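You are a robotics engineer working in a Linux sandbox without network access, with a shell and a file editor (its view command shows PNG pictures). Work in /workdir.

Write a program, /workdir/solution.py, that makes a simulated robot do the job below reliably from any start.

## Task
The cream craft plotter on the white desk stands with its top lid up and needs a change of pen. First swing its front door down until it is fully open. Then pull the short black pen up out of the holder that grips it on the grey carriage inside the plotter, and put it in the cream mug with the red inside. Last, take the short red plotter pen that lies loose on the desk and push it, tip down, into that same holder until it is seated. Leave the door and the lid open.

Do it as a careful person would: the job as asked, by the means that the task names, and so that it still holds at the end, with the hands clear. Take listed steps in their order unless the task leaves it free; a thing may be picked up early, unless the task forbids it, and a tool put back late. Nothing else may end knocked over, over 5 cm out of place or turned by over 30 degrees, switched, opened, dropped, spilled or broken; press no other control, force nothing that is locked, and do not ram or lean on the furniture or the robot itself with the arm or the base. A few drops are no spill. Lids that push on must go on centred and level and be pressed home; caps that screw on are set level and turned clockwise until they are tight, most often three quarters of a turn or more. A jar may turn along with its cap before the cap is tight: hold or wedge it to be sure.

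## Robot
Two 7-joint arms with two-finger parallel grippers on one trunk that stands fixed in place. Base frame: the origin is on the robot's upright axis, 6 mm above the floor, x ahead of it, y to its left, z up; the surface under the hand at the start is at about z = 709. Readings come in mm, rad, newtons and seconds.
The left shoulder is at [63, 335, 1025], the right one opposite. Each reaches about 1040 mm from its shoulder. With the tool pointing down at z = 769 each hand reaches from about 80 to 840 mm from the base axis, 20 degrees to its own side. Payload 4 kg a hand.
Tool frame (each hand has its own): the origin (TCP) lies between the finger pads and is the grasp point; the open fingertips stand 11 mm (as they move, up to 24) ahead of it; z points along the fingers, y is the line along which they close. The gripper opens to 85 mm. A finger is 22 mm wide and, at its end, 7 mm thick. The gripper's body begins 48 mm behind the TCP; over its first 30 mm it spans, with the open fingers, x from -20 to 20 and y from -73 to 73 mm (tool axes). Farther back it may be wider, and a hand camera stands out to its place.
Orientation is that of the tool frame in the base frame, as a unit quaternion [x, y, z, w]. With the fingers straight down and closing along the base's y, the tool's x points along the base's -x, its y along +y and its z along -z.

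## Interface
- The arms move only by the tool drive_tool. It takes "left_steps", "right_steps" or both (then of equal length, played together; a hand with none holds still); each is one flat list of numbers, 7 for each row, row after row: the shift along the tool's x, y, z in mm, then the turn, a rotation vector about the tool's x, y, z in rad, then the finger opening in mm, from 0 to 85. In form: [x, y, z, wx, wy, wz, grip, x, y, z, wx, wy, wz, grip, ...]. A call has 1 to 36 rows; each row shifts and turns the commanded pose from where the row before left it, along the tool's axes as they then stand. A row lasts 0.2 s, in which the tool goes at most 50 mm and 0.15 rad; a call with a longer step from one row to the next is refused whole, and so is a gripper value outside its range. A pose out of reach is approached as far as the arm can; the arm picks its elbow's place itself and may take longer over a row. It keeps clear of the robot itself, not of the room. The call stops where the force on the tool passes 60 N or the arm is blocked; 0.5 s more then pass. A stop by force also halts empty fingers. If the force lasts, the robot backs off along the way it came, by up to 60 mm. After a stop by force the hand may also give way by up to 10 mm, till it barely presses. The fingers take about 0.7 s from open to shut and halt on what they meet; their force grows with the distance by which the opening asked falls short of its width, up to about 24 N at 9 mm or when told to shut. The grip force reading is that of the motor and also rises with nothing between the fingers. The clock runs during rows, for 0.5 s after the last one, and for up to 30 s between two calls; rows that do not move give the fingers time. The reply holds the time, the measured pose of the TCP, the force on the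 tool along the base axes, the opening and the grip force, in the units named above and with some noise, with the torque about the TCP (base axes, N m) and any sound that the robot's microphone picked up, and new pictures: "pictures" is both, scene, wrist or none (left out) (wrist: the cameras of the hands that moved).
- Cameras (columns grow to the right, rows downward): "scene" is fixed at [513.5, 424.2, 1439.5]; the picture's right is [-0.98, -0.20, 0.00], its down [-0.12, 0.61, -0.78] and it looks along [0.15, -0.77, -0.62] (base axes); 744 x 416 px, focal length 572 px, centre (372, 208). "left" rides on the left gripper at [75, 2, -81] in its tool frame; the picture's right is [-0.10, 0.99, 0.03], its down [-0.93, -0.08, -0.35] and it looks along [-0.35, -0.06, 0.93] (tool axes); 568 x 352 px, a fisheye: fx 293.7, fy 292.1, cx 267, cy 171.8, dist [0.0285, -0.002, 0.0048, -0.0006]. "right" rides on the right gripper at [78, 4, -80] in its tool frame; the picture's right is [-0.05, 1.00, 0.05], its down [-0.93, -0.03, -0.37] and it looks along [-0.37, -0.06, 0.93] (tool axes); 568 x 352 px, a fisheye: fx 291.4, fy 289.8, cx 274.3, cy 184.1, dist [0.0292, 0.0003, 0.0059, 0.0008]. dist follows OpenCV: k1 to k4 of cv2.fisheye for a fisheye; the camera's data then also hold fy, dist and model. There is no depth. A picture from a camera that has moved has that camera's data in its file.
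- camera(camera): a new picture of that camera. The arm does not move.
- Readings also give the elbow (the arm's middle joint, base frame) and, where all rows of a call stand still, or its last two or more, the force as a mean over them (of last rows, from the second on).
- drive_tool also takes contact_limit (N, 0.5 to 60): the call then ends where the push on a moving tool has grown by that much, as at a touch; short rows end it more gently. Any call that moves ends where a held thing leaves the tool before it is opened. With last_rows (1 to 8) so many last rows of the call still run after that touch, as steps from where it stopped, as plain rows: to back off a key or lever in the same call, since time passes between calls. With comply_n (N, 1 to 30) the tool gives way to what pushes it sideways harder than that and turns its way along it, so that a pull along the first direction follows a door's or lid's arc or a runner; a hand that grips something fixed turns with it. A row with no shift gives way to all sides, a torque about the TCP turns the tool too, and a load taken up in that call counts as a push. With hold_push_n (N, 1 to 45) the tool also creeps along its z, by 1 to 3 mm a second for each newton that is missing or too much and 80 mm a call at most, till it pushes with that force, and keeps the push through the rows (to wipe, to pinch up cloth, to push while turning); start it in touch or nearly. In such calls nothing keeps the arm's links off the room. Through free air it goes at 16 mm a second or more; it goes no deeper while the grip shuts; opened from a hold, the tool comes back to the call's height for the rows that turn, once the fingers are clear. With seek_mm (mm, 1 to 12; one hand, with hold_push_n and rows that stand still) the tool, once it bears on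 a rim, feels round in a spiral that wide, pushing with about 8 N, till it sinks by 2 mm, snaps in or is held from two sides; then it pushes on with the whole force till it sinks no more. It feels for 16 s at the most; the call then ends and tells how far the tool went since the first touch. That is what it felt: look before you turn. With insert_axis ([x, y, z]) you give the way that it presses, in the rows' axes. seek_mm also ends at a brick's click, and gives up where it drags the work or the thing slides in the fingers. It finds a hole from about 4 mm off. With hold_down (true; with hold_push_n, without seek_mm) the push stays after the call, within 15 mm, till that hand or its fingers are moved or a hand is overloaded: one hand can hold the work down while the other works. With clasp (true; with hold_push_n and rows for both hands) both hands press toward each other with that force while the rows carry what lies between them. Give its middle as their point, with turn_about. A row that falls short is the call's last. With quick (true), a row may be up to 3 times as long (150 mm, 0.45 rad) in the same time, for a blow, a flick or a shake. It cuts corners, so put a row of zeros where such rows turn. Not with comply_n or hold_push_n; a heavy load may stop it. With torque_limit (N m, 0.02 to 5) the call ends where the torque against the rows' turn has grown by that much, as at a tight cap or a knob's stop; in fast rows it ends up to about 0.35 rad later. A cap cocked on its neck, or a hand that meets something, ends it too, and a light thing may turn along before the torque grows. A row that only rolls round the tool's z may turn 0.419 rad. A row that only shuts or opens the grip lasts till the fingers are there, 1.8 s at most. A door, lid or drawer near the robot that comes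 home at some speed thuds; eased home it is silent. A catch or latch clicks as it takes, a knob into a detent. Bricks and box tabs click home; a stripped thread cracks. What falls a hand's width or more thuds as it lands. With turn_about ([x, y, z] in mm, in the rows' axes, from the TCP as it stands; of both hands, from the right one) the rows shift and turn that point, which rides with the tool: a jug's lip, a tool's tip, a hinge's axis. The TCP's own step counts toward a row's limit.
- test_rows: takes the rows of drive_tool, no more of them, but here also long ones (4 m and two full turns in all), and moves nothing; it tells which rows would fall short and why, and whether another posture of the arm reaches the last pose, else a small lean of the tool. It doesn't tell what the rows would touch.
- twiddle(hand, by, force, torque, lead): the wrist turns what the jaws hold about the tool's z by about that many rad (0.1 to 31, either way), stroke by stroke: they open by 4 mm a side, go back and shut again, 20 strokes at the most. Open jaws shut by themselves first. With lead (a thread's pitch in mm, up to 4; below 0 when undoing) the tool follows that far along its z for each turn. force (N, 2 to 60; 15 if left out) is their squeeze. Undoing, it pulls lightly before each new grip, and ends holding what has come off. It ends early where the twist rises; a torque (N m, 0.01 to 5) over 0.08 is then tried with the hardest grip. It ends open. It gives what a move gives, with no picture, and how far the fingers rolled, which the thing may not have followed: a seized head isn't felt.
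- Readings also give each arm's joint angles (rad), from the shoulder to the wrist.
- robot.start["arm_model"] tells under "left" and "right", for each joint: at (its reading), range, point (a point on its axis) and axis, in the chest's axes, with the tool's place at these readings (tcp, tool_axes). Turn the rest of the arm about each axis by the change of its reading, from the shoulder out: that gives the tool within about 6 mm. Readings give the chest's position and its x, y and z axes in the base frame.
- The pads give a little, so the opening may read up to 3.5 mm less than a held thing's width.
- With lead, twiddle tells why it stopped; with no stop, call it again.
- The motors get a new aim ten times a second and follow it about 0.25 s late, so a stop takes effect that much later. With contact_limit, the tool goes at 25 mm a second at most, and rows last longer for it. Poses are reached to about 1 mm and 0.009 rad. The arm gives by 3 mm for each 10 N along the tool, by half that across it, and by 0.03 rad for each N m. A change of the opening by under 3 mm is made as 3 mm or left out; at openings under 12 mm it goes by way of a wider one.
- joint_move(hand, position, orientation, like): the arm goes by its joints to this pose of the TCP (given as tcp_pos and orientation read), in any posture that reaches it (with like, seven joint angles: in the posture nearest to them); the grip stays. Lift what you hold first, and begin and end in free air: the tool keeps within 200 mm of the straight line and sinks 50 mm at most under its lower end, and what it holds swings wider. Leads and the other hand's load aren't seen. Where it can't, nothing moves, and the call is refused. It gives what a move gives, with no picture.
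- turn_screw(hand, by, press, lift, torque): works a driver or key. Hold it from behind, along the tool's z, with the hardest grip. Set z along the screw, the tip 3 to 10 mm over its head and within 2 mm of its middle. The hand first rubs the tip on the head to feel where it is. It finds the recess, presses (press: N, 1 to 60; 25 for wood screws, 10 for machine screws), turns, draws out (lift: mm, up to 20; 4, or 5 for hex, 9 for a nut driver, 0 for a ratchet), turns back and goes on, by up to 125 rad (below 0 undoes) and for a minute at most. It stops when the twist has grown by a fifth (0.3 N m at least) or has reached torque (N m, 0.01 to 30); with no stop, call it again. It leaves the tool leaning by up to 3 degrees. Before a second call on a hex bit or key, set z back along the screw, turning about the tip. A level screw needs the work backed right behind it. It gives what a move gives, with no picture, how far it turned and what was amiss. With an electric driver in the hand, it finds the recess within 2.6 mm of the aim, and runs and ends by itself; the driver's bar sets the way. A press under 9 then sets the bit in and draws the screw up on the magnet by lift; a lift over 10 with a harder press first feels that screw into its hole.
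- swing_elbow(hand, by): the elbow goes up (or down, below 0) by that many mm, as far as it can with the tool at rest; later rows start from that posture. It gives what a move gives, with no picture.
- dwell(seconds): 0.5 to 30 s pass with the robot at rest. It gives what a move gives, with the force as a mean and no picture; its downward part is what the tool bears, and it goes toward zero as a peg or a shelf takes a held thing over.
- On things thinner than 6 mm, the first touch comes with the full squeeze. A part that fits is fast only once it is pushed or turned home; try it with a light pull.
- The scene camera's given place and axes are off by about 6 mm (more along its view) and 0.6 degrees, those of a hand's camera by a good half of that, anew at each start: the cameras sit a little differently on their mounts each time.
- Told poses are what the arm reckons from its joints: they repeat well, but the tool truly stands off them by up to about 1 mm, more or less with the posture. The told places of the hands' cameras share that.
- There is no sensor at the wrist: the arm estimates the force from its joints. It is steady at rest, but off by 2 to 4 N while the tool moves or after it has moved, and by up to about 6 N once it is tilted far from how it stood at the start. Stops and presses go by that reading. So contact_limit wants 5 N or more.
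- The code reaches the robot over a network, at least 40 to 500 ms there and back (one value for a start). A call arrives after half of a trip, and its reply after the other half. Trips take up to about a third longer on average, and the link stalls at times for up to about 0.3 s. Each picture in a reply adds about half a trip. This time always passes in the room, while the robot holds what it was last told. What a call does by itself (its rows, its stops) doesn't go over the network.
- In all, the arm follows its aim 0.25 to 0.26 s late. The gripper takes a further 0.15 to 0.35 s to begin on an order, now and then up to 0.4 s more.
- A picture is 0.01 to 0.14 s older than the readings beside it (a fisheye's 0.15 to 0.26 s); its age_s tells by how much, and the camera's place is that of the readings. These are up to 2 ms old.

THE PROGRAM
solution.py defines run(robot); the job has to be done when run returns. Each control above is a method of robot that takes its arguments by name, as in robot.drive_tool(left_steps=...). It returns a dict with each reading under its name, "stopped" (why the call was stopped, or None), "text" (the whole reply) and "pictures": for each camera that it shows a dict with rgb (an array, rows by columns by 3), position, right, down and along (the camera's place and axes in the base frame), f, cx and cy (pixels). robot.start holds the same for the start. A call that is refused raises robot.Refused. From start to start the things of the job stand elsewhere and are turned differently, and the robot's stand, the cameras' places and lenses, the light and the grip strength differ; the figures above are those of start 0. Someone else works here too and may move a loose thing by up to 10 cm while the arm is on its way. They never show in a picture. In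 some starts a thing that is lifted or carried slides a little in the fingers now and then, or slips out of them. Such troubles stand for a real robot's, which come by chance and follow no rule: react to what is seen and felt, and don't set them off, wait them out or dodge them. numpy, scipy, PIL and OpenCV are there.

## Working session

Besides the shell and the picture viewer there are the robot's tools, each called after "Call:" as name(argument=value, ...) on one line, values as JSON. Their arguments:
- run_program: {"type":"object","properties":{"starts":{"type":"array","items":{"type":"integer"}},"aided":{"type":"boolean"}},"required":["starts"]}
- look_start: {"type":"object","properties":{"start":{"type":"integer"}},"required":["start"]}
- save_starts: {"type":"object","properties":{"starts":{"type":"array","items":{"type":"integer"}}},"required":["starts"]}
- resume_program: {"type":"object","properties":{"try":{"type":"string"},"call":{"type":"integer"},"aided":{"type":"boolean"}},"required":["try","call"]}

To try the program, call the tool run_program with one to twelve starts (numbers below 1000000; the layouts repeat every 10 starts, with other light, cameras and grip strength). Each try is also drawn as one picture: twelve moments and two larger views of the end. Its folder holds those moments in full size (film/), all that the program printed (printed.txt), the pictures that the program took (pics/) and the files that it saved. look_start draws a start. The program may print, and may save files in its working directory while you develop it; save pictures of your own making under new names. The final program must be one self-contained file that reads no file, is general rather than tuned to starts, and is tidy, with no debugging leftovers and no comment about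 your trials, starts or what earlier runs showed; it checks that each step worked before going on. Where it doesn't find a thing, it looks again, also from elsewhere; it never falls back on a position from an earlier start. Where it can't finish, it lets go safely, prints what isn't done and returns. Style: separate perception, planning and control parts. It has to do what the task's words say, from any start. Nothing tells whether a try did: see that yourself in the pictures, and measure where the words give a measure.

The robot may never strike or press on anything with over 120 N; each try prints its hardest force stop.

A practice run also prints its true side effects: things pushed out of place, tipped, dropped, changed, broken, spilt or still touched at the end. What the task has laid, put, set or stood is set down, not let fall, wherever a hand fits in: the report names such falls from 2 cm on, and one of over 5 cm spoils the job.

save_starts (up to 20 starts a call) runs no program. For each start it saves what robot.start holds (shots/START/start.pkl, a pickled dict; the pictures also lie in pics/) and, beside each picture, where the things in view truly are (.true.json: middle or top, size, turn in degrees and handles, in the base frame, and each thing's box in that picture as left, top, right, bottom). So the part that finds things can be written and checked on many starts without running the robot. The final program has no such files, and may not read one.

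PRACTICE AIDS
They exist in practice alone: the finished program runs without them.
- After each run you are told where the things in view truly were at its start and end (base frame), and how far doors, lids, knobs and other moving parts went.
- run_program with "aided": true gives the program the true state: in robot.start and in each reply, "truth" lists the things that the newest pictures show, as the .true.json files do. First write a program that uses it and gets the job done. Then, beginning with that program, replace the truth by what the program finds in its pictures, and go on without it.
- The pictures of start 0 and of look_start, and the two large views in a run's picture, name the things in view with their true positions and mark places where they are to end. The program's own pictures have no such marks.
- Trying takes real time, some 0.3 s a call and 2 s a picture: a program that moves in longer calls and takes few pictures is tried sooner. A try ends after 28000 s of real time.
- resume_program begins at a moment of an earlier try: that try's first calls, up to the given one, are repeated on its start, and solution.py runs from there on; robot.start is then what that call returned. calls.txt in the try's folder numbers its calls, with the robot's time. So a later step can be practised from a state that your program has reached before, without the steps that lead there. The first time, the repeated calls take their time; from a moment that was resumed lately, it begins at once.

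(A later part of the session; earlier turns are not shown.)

```bash
cd /workdir && wc -l src/*.py && cat src/p4_control.py
```

```text
  155 src/p0_geometry.py
  283 src/p1_vision.py
  349 src/p2_things.py
  199 src/p3_planning.py
  259 src/p3b_plans.py
  174 src/p4_control.py
  521 src/p5_job.py
 1940 total

# ======================================================================================
# Control
# ======================================================================================

ROW_TIME = 0.2
MAX_ROWS = 36
MAX_TURN = 0.13
EASY_POSTURE = [0.0, 0.5, 0.0, 1.6, 0.0, 1.0, 0.0]


class Slip(Failure):
    """A pen has left the fingers unbidden, at a place."""

    def __init__(self, place):
        super().__init__("the pen slipped out of the fingers")
        self.place = place


class Rig:
    """The robot, with its newest readings and its two hands."""

    def __init__(self, robot):
        self.robot = robot
        self.readings = dict(robot.start)
        self.hands = [Hand(self, "left"), Hand(self, "right")]

    def call(self, control, **arguments):
        try:
            reply = getattr(self.robot, control)(**arguments)
        except self.robot.Refused as refusal:
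            raise Failure(f"the robot refused a move: {refusal}") from refusal
        self.readings.update(reply)
        return reply

    def look_round(self):
        """A view from each camera."""
        scene = View(self.call("camera", camera="scene")["pictures"]["scene"])
        return [scene, *(hand.look() for hand in self.hands)]


class Hand:
    """The moves, the readings and the camera of one hand; held is its pen in the tool frame."""

    def __init__(self, rig, name):
        self.rig, self.name = rig, name
        self.grip, self.held, self.mount_error = WIDE_OPEN, None, None
        start = rig.readings
        chest = Pose(np.array(start["chest axes"]).T, np.array(start["chest position"]))
        mount = self.pose.inverse() @ View(start["pictures"][name]).pose
        self.arm = Arm(start["arm_model"][name], chest, mount)

    def reading(self, what):
        return np.array(self.rig.readings[f"{self.name}_{what}"], float)

    @property
    def pose(self):
        return Pose(Rotation.from_quat(self.reading("orientation")).as_matrix(),
                    self.reading("tcp_pos"))

    @property
    def opening(self):
        return float(self.reading("opening"))

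    @property
    def shoulder_is_reversed(self):
        """Whether the first joint has swung round, so that the arm works over backward."""
        return abs(self.reading("joint angles")[0]) > 2.3

    @property
    def pen(self):
        return self.held.carried(self.pose)

    def look(self):
        picture = self.rig.call("camera", camera=self.name)["pictures"][self.name]
        view = View(picture, self.pose, self.opening)
        return view if self.mount_error is None else view.correct(self.mount_error)

    def rows(self, targets, step, turn_step=MAX_TURN):
        poses = [self.pose, *self.arm.path([self.pose, *targets], step, turn_step)]
        return [[*a.local(b.p), *rotation_vector(a.R.T @ b.R)] for a, b in zip(poses, poses[1:])]

    def steps(self, rows):
        return {f"{self.name}_steps": [float(v) for row in rows for v in (*row, self.grip)]}

    def drive(self, rows, still=0, **options):
        """Play the rows and then some that stand still; tell why they were stopped, if so."""
        rows, stopped = rows + [[0] * 6] * still, None
        while rows and not stopped:
            reply = self.rig.call("drive_tool", **self.steps(rows[:MAX_ROWS]), **options)
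            rows, stopped = rows[MAX_ROWS:], reply["stopped"]
            if self.held and stopped:
                self.rig.call("dwell", seconds=0.5)
            if self.held and self.opening < ON_PEN - 4:
                self.held = None
                raise Slip(self.pose.p)
        return stopped

    def can_follow(self, targets):
        rows = self.rows(targets, 80, 0.3)
        return "fall short" not in self.rig.call("test_rows", **self.steps(rows))["text"]

    def move(self, *targets, speed=180.0):
        """Go through the target poses in free air, at so many mm a second."""
        stopped = self.drive(self.rows(targets, speed * ROW_TIME), still=1)
        if not stopped and not self.pose.is_near(targets[-1], 1.0, 0.7 * DEG):
            stopped = self.drive(self.rows(targets[-1:], speed * ROW_TIME), still=1)
        if stopped or not self.pose.is_near(targets[-1], 3.0, 2 * DEG):
            raise Failure(f"the {self.name} hand didn't arrive: {stopped or 'out of reach'}")

    def feel(self, *targets, force, speed=20.0):
        """Go slowly through the target poses; tell whether something held the hand back.

        An outstretched arm gives way before it feels much force, so lagging counts as well.
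        """
        if self.drive(self.rows(targets, speed * ROW_TIME), contact_limit=force):
            return True
        lag = targets[-1].local(self.pose.p)
        if np.linalg.norm(lag) < 2.5:
            return False
        self.drive([[*lag, 0, 0, 0]], still=1)
        return True

    def press(self, height, force):
        """Push straight down to a height with at most this force, making up for the arm's give."""
        asked, unloaded = self.pose.p[2], self.reading("contact_force")[2]
        up = self.pose.R.T @ UP
        for _ in range(20):
            left = self.pose.p[2] - height
            if left < 1.5 or self.reading("contact_force")[2] - unloaded > force:
                break
            step = np.clip(left, 3, 8)
            stopped = self.drive([[*(-step / 2 * up), 0, 0, 0]] * 2)
            asked = self.pose.p[2] if stopped else asked - step
        self.drive([[*((self.pose.p[2] - asked) / 4 * up), 0, 0, 0]] * 4)

    def set_jaws(self, opening):
        if opening != self.grip:
            self.grip = opening
            self.drive([], still=3)

    def grasp(self, pen):
        self.set_jaws(0.0)
        if abs(self.opening - ON_PEN * pen.scale) > 2.5:
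            self.set_jaws(AROUND_PEN)
            raise Failure("the fingers missed the pen")
        self.held = pen.carried(self.pose.inverse())

    def release(self):
        self.held = None
        self.set_jaws(OFF_PEN)

    def raise_elbow(self, enough=np.inf):
        """Bring the elbow up to where the plans take it to be, or to a height that is enough."""
        highest = self.arm.forearm(self.pose).world([0, 0, -self.arm.lower])
        sag = min(highest[2], enough) - self.reading("elbow")[2]
        if sag > 40:
            self.rig.call("swing_elbow", hand=self.name, by=float(sag - 10))

    def settle(self, pose):
        """Go to a pose by the joints, elbow up and wrist untwisted; tell whether it went."""
        try:
            self.rig.call("joint_move", hand=self.name, position=pose.p.tolist(), like=EASY_POSTURE,
                          orientation=Rotation.from_matrix(pose.R).as_quat().tolist())
        except Failure:
            return False
        return True

    def unwind(self):
        """Roll the wrist back to the middle of its range, which turns the camera to the front."""
        twist = self.arm.roll_signs @ self.reading("joint angles")[4::2]
        count = 1 + int(abs(twist) / 0.3)
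        self.drive([[0, 0, 0, 0, 0, -twist / count]] * count, still=1)
```

```bash
cd /workdir && cat src/p5_job.py
```

```text
# ======================================================================================
# The job: getting about and finding things
# ======================================================================================

PEN_SHADE = 0.035


class NoWay(Failure):
    """No clear way leads to a pose; the hand is still in free air."""


class Worker:
    """Moves one hand at a time about the workplace, and finds the things in it."""

    def __init__(self, robot):
        self.rig = Rig(robot)
        self.hand, self.scene, self.plan = None, None, None
        self.pen_place = None
        self.plotter_in_doubt = False

    @property
    def arms(self):
        """Both arms, the one at work first."""
        return [hand.arm for hand in sorted(self.rig.hands, key=lambda one: one is not self.hand)]

    def first_able(self, planning, *targets):
        return next(filter(None, (planning(arm, self.scene, *targets) for arm in self.arms)), None)

    def take_route(self, hand, goal):
        """Go by the shortest clear route that the arm can follow; tell whether there was one."""
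        routes = Planner(hand.arm, self.scene, hand.opening, hand.held).routes(hand.pose, goal)
        route = next(filter(hand.can_follow, itertools.islice(routes, 6)), None)
        if route:
            hand.move(*route)
        return route is not None

    def travel(self, goal, hand=None):
        """Bring a hand to a goal in free air, with its arm in a good posture."""
        hand = hand or self.hand
        if hand.pose.is_near(goal, 1.0, 0.7 * DEG):
            return
        hand.raise_elbow()
        if not self.take_route(hand, goal) or hand.shoulder_is_reversed:
            self.regroup(hand)
            if not self.take_route(hand, goal):
                self.scene.failed_poses += (goal,)
                raise NoWay(f"there is no clear way for the {hand.name} hand")
        hand.raise_elbow(enough=hand.arm.shoulder[2] + 80)

    def gets_to(self, goal):
        """Travel to a goal that can be done without; tell whether there was a way."""
        try:
            self.travel(goal)
        except NoWay:
            return False
        return True

    def regroup(self, hand):
        """Lift a hand high over the mat, and let its arm take an easy posture there."""
        start, easy = hand.pose, easy_pose(hand.arm, self.scene)
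        lifted = start.shifted(max(0, easy.p[2] - 80 - start.p[2]) * UP)
        hand.drive(hand.rows([lifted], 15))
        tilted = rotation(swing(start.R[:, 2], easy.R[:, 2])) @ start.R
        for R in (start.R, tilted, easy.R):
            hand.drive(hand.rows([Pose(R, easy.p)], 30))
            if hand.settle(easy):
                break

    @contextlib.contextmanager
    def leaving_by(self, *poses):
        """Work among things, and go out through these poses however the work ends."""
        try:
            yield
        finally:
            for pose in poses:
                self.hand.move(pose, speed=60)

    def use(self, arm):
        """Work with this arm from now on, with the other one out of its way."""
        if self.hand is None or self.hand.arm is not arm:
            idle, chosen = sorted(self.rig.hands, key=lambda hand: hand.arm is arm)
            self.travel(idle.arm.rest, idle)
            self.hand = chosen

    def begin(self, plan, purpose):
        """Make the plan's arm ready, and give the plan's poses."""
        if plan is None:
            raise Failure(f"no hand has room to {purpose}")
        self.use(plan.arm)
        if self.hand.mount_error is None:
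            self.calibrate()
        self.plan = plan
        return plan.poses

    def bearing(self, spot):
        """The direction from the shoulder to a spot, in degrees against the plotter's."""
        return wrap(yaw_of(spot - self.hand.arm.shoulder) - self.scene.plotter.yaw) / DEG

    def views_of(self, target, angles, freedom=30):
        """Look at a target from each bearing, dip and distance that is in reach."""
        for bearing, dip, distance in angles:
            planner = Planner(self.hand.arm, self.scene, self.hand.opening, self.hand.held)
            plan = plan_look(planner, target, self.scene.plotter.yaw + bearing * DEG, dip * DEG,
                             distance, freedom * DEG)
            if plan and self.gets_to(plan.poses[0]):
                yield self.hand.look()

    @staticmethod
    def first_find(finder, views, least):
        """Take more and more of the views, until the newest ones let the finder succeed."""
        taken = []
        for view in views:
            taken.append(view)
            found = finder(taken[-least:]) if len(taken) >= least else None
            if found is not None:
                return found
        return None

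    def overviews(self):
        mat = self.scene.mat.frame
        yield from self.views_of(mat.world([20, 0, 0]), [(0, 62, 340)])
        yield from self.views_of(mat.world([130, -20, 45]), [
            (10, 40, 400), (-15, 20, 370), (-20, 50, 330), (15, 30, 330)])

    def calibrate(self):
        """Find out how the hand's camera sits, in views of the mat, and give those views."""
        def corrected(views):
            self.hand.mount_error = error = mount_error(views)
            return None if error is None else [view.correct(error) for view in views]

        self.hand.set_jaws(WIDE_OPEN)
        return required(self.first_find(corrected, self.overviews(), 3), "the camera's seat")

    def locate_mat(self):
        mat = find_mat(self.rig.look_round())
        for hand in self.rig.hands:
            hand.unwind()
        mat = mat or find_mat(self.rig.look_round())
        for turn in (0, 35, -35):
            if mat is None:
                for hand in self.rig.hands:
                    hand.move(Pose(aim(turn * DEG, 45 * DEG), hand.arm.rest.p + [100, 0, 0]))
                mat = find_mat(self.rig.look_round())
        return required(mat, "the cutting mat")

    def survey(self):
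        """Find the mat, the plotter behind it and the mug."""
        mat = self.locate_mat()
        self.scene = Scene(mat, Plotter.behind(mat))
        door_end = self.scene.plotter.at([0, Plotter.BAY_END, 0])
        self.use(min(self.arms, key=lambda arm: np.linalg.norm(arm.shoulder - door_end)))
        views = self.calibrate()
        self.scene.mat = required(refine_mat(views, mat), "the cutting mat")
        self.scene.plotter = Plotter.behind(self.scene.mat)
        self.locate_plotter(views[1:])
        self.locate_mug()

    def locate_plotter(self, first_views=()):
        """Find the plotter and its door anew; with first views from afar, its size as well."""
        expected = self.scene.plotter
        views = self.views_of(expected.at([30, 0, 80]), [
            (0, 25, 300), (-20, 35, 330), (20, 30, 330), (-10, 15, 360)])
        self.scene.plotter = required(self.first_find(
            lambda views: find_plotter(views, expected, size_known=not first_views),
            itertools.chain(first_views, views), 3 if first_views else 2), "the plotter")
        self.plotter_in_doubt = False

    def locate_mug(self):
        """Look for the mug where it last stood, and then all over the desk."""
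        spots = [self.scene.mat.frame.world([x, y, 98])
                 for x, y in ((-40, -300), (-150, -420), (0, 0), (0, 300))]
        for spot in ([self.scene.mug.mouth] if self.scene.mug else []) + spots:
            bearing = self.bearing(spot)
            views = self.views_of(spot, [(bearing - 10, 35, 330), (bearing + 20, 50, 250)])
            mug = self.first_find(functools.partial(find_mug, centre=spot, reach=300), views, 2)
            if mug:
                self.scene.mug = mug
                return
        raise Failure("the mug wasn't found")

    def inspect_holder(self, ink):
        """Find the holder; give the pen of this colour in it, or None, and the lowest view."""
        def contents(views):
            holder = find_holder(views, self.scene.plotter)
            if holder is None:
                return None
            self.scene.holder = holder
            return (find_holder_pen(views, self.scene.plotter, holder, ink),
                    min(views, key=lambda view: view.pose.p[2]))

        expected = Pen(self.scene.likely_holder, -UP, self.scene.plotter.scale[1])
        self.begin(self.first_able(plan_push, expected), "reach the holder")
        self.hand.set_jaws(WIDE_OPEN)
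        if self.plotter_in_doubt:
            self.locate_plotter()
        views = self.views_of(expected.middle, [
            (-5, 32, 180), (-40, 22, 190), (-10, 10, 170), (-25, 35, 240), (-30, 12, 220)], 24)
        return required(self.first_find(contents, views, 3), "the pen holder")

    def follow_mug(self, view):
        """Keep up with where the mug stands; tell how far it has moved, or None if out of view."""
        expected = self.scene.mug
        seen = find_mug([view], expected.mouth, 160, expected)
        if seen is None:
            self.locate_mug()
            return None
        self.scene.mug = seen
        return seen.mouth - expected.mouth

    def look_into_mug(self):
        """Tell whether a pen shows in the mug, and give the view of it and its surroundings."""
        for _ in range(3):
            plans = [plan_peek(arm, self.scene) for arm in self.arms]
            peek, = self.begin(plans[0] if plans[0] and plans[0].cost < 2 else cheapest(plans),
                               "look into the mug")
            self.travel(peek)
            self.hand.set_jaws(WIDE_OPEN)
            view = self.hand.look()
            shift = self.follow_mug(view)
            if shift is not None and np.linalg.norm(shift) < 20:
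                break
        return pen_shade(view, self.scene.mug, self.scene.mat.frame.p[2]) > PEN_SHADE, view

    def pen_in_view(self, view, ink, spot, reach):
        """The pen that lies within reach of a spot, on the desk or on the plotter's bed or door."""
        plotter, scale = self.scene.plotter, self.scene.plotter.scale[1]
        for raised in (False, True):
            level = plotter.at(raised * Plotter.BED * UP)[2] + Pen.COLLAR * scale
            pen = find_lying_pen(view, ink, np.append(spot[:2], level), reach, scale)
            if pen and plotter.bears(pen.middle) == raised:
                return pen
        return None

    def locate_pen(self, ink):
        """Look for a lying pen where it last was, and then all over the desk."""
        spots = [self.scene.mat.frame.world([x, y, 0]) for x, y in (
            (-190, -390), (0, -120), (170, -60), (30, -350), (0, 170), (-250, -520))]
        if self.pen_place is not None:
            spots.insert(0, np.append(self.pen_place[:2], self.scene.mat.frame.p[2]))
        for spot in spots:
            plan = self.first_able(plan_overlook, spot)
            if plan and self.gets_to(*self.begin(plan, "look for the pen")):
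                self.hand.set_jaws(WIDE_OPEN)
                pen = self.pen_in_view(self.hand.look(), ink, spot, 260)
                if pen:
                    self.pen_place = pen.middle
                    return pen
        raise Failure(f"the {ink.name} pen wasn't found")


# ======================================================================================
# The job: its steps
# ======================================================================================

ATTEMPTS = 8
DOOR_OPEN = 85 * DEG
SEATED_WIDTH = 68.2
SEATED_WITHIN = 2.0
SHUT_GAP = 6.0


class Job(Worker):
    """The steps of the job. Each starts with empty hands and looks how things stand."""

    def __init__(self, robot):
        super().__init__(robot)
        self.grasped_extent = None

    def open_door(self):
        self.hand.set_jaws(WIDE_OPEN)
        if self.plotter_in_doubt:
            self.locate_plotter()
        for _ in range(3):
            if self.scene.plotter.door_angle < 5 * DEG:
                self.pry_door()
            elif self.scene.plotter.door_angle < DOOR_OPEN:
                self.lower_door()
            self.hand.set_jaws(WIDE_OPEN)
            self.locate_plotter()
            if self.scene.plotter.door_angle >= DOOR_OPEN:
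                return
        raise Failure("the door doesn't come down")

    def pry_door(self):
        above, begun, turned, pulled, lifted = self.begin(
            cheapest(plan_pry(arm, self.scene) for arm in self.arms), "open the door")
        self.hand.set_jaws(AROUND_DOOR)
        self.travel(above)
        if self.hand.feel(begun, force=9):
            raise Failure("the fingers didn't get round the door")
        self.hand.set_jaws(ON_DOOR)
        self.hand.move(turned, speed=3)
        self.hand.set_jaws(AROUND_DOOR)
        self.hand.feel(pulled, force=9)
        self.hand.move(self.hand.pose.shifted(lifted.p - pulled.p), speed=80)

    def lower_door(self):
        above, *arc = self.begin(self.first_able(plan_sweep), "lower the door")
        self.hand.set_jaws(0.0)
        self.travel(above)
        self.hand.feel(*arc, force=12)
        self.hand.move(self.hand.pose.shifted(70 * UP), speed=80)

    def pull_out(self, pen):
        back, lifted, before, on = self.begin(
            plan_taking(self.arms, self.scene, pen, plan_lowering), "pull the pen out")
        self.hand.set_jaws(AROUND_PEN)
        self.travel(before)
        if self.hand.feel(on, force=8, speed=25):
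            raise Failure("the fingers didn't get round the pen")
        self.hand.grasp(pen)
        try:
            self.hand.move(lifted, speed=30)
        except Failure:
            self.hand.release()
            raise
        self.hand.move(back, speed=100)

    def pick_up(self, ink, delivery):
        """Take a lying pen, making sure of its place twice on the way down.

        A view tells only along which line the pen lies. Its height is taken as the mean of
        what was expected and of what the fingertips feel as they touch the desk.
        """
        pen = self.locate_pen(ink)
        high, low, on = self.begin(plan_taking(self.arms, self.scene, pen, delivery),
                                   f"pick up the {ink.name} pen")
        correction = level_pose(0, 0, 0, 0)
        for go, pose in ((self.travel, high), (self.hand.move, low)):
            go(correction @ pose)
            view = self.hand.look()
            seen = self.pen_in_view(view, replace(ink, least_match=0.4), pen.middle, 70)
            if not seen or np.linalg.norm([seen.middle - pen.middle, seen.tip - pen.tip]) > 20:
                raise Failure(f"the {ink.name} pen is no longer where it was")
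            correction = seen.lying_frame @ pen.lying_frame.inverse()
            self.hand.set_jaws(AROUND_PEN)
        on = correction @ on
        self.hand.feel(on.shifted(15 * UP), on.shifted(-6 * UP), force=6, speed=10)
        higher, to_eye = self.hand.pose.p[2] - on.p[2], view.pose.p - seen.middle
        if higher > 7:
            raise Failure("something is in the fingers' way")
        self.hand.move(self.hand.pose.shifted(0.5 * UP), speed=20)
        self.hand.grasp(replace(seen, middle=seen.middle + (higher - 0.5) / 2 * to_eye / to_eye[2]))
        self.grasped_extent = red_extent(self.hand.look(), self.hand.pen)
        self.hand.move(on.shifted(60 * UP), speed=60)

    def lay_down(self, plan):
        above, down = self.begin(plan, "lay the pen down")
        self.travel(above)
        with self.leaving_by(above):
            self.hand.feel(down.shifted(-2 * UP), force=6, speed=15)
            self.hand.move(self.hand.pose.shifted(0.5 * UP), speed=20)
            self.pen_place = self.hand.pen.middle
            self.hand.release()

    def bring(self, ink, delivery):
        """Get the pen into a hand that can make the delivery, if need be by way of the mat."""
        for _ in range(3):
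            if not self.hand.held:
                self.pick_up(ink, delivery)
            arm, held = self.hand.arm, self.hand.held
            plan = delivery(arm, self.scene, held)
            if plan:
                return self.begin(plan, "deliver the pen")
            self.lay_down(plan_relay(arm, self.arms, self.scene, held, delivery))
        raise Failure(f"no hand gets a good grip on the {ink.name} pen")

    def stow_black_pen(self):
        pen, _ = self.inspect_holder(BLACK)
        if pen:
            self.pull_out(pen)
        elif self.look_into_mug()[0]:
            return
        if not any(self.set_in_mug() for _ in range(4)):
            raise Failure("the pen doesn't get into the mug")
        shows, view = self.look_into_mug()
        stray = None if shows else self.pen_in_view(view, BLACK, self.scene.mug.mouth, 200)
        if stray:
            raise Slip(stray.middle)

    def set_in_mug(self):
        """Let go of the black pen only if it is down in the mug; tell whether it was."""
        sighting, *poses = self.bring(BLACK, plan_lowering)
        self.travel(sighting)
        shift = self.follow_mug(self.hand.look())
        if shift is None or np.linalg.norm(shift) > 8:
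            return False
        above, inside = (pose.shifted(shift) for pose in poses)
        self.hand.move(above)
        with self.leaving_by(above):
            self.hand.feel(inside, force=6, speed=25)
            if (self.hand.pose.is_near(inside, 12, 5 * DEG)
                    and mug_stands(self.hand.look(), self.scene.mug)):
                self.hand.release()
        return self.hand.held is None

    def insert_red_pen(self):
        """Let go of the red pen only if it has gone down far enough, and stayed upright.

        Then the holder hides its tip, but not its collar and what lies just under that.
        """
        before, over, deep = self.bring(RED, plan_insertion)
        self.travel(before)
        with self.leaving_by(over, before):
            self.hand.move(over, speed=60)
            extent = red_extent(self.hand.look(), self.hand.pen)
            if abs(extent - self.grasped_extent).max() > 7:
                raise Failure("the red pen has shifted in the fingers")
            self.hand.press(deep.p[2], force=22)
            rear, tip = red_extent(self.hand.look(), self.hand.pen)
            short = self.hand.pose.p[2] - deep.p[2] + extent[0] - rear
            if short > 12 or not 1.3 < (tip - rear) / self.hand.held.half_length < 1.88:
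                raise Failure("the red pen didn't go into the holder")
            self.hand.release()

    def measure_seat(self):
        """The red pen in the holder, its height over its seat and the gap under its collar."""
        pen, view = self.inspect_holder(RED)
        required(pen, "the red pen in the holder")
        return pen, pen.middle[2] - self.scene.holder[2], collar_gap(view, pen)

    def push_down(self, pen, then_up):
        """Push the standing pen as deep as it goes and draw it up by so much; give its place."""
        before, on, lowest = self.begin(self.first_able(plan_push, pen), "push the pen")
        self.hand.set_jaws(AROUND_PEN)
        self.travel(before)
        with self.leaving_by(before):
            if self.hand.feel(on, force=8, speed=25):
                raise Failure("the fingers didn't get round the pen")
            self.hand.grasp(pen)
            try:
                self.hand.press(lowest.p[2], force=28)
                self.hand.feel(self.hand.pose.shifted(then_up * UP), force=8, speed=10)
                return self.hand.pen
            finally:
                self.hand.release()

    def pinch_home(self):
        """Squeeze the pen and its holder together; tell whether they came as close as they can.

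        The holder may sink on its slide before the pen is seated, until the tip stands on the
        bed. Then it is first drawn up by the pen, so that a finger fits under it.
        """
        pen, rise, gap = self.measure_seat()
        if gap > SHUT_GAP and gap - rise > 3:
            pen = self.push_down(pen, Plotter.HOLDER_TRAVEL)
        elif rise > 10:
            pen = self.push_down(pen, 0.0)
        plan = self.first_able(plan_pinch, pen)
        if plan is None:
            return False
        before, on = self.begin(plan, "press the pen home")
        self.hand.set_jaws(WIDE_OPEN)
        self.travel(before)
        with self.leaving_by(before):
            if self.hand.feel(on, force=8):
                return False
            self.hand.set_jaws(SEATED_WIDTH * pen.scale - 13)
            width = self.hand.opening
            self.hand.set_jaws(WIDE_OPEN)
        return abs(width - SEATED_WIDTH * pen.scale) < SEATED_WITHIN

    def seat_red_pen(self):
        if not self.inspect_holder(RED)[0]:
            self.insert_red_pen()
        if not (self.pinch_home() or self.pinch_home()):
            self.push_down(self.measure_seat()[0], 0.0)
        _, rise, gap = self.measure_seat()
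        if rise > SEATED_WITHIN or gap > SHUT_GAP:
            raise Failure("the red pen still stands proud of its holder")

    def withdraw(self):
        if self.hand:
            self.travel(self.hand.arm.rest)

    def note(self, failure):
        print(f"Trouble: {failure}.")
        self.plotter_in_doubt = True
        if isinstance(failure, Slip):
            self.pen_place = failure.place
        elif self.plan:
            self.scene.failed_poses += (self.plan.poses[-1],)

    def recover(self):
        """Get the hand at work empty and into free air; as a last resort it unloads right there."""
        hand = self.hand
        for last_resort in (False, False, True) if hand else ():
            try:
                if hand.held and last_resort:
                    height = hand.pose.p[2] - self.scene.mat.frame.p[2]
                    self.lay_down(Plan(0.0, hand.arm, [hand.pose, hand.pose.shifted(-height * UP)]))
                elif hand.held:
                    self.lay_down(plan_laying(hand.arm, self.scene, hand.held, hand.arm))
                self.regroup(hand)
                return
            except Failure as failure:
                self.note(failure)

    def attempt(self, step):
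        """Try a step until it works; tell whether it did."""
        self.pen_place = None
        for _ in range(ATTEMPTS):
            try:
                step()
                return True
            except Failure as failure:
                self.note(failure)
            self.recover()
        return False


def run(robot):
    job = Job(robot)
    steps = [(job.survey, "finding the plotter and the mug"),
             (job.open_door, "opening the door"),
             (job.stow_black_pen, "putting the black pen in the mug"),
             (job.seat_red_pen, "seating the red pen in the holder")]
    undone = [name for _, name in itertools.dropwhile(lambda one: job.attempt(one[0]), steps)]
    job.attempt(job.withdraw)
    print(f"Not done: {', '.join(undone)}." if undone else "The pen is changed.")
```

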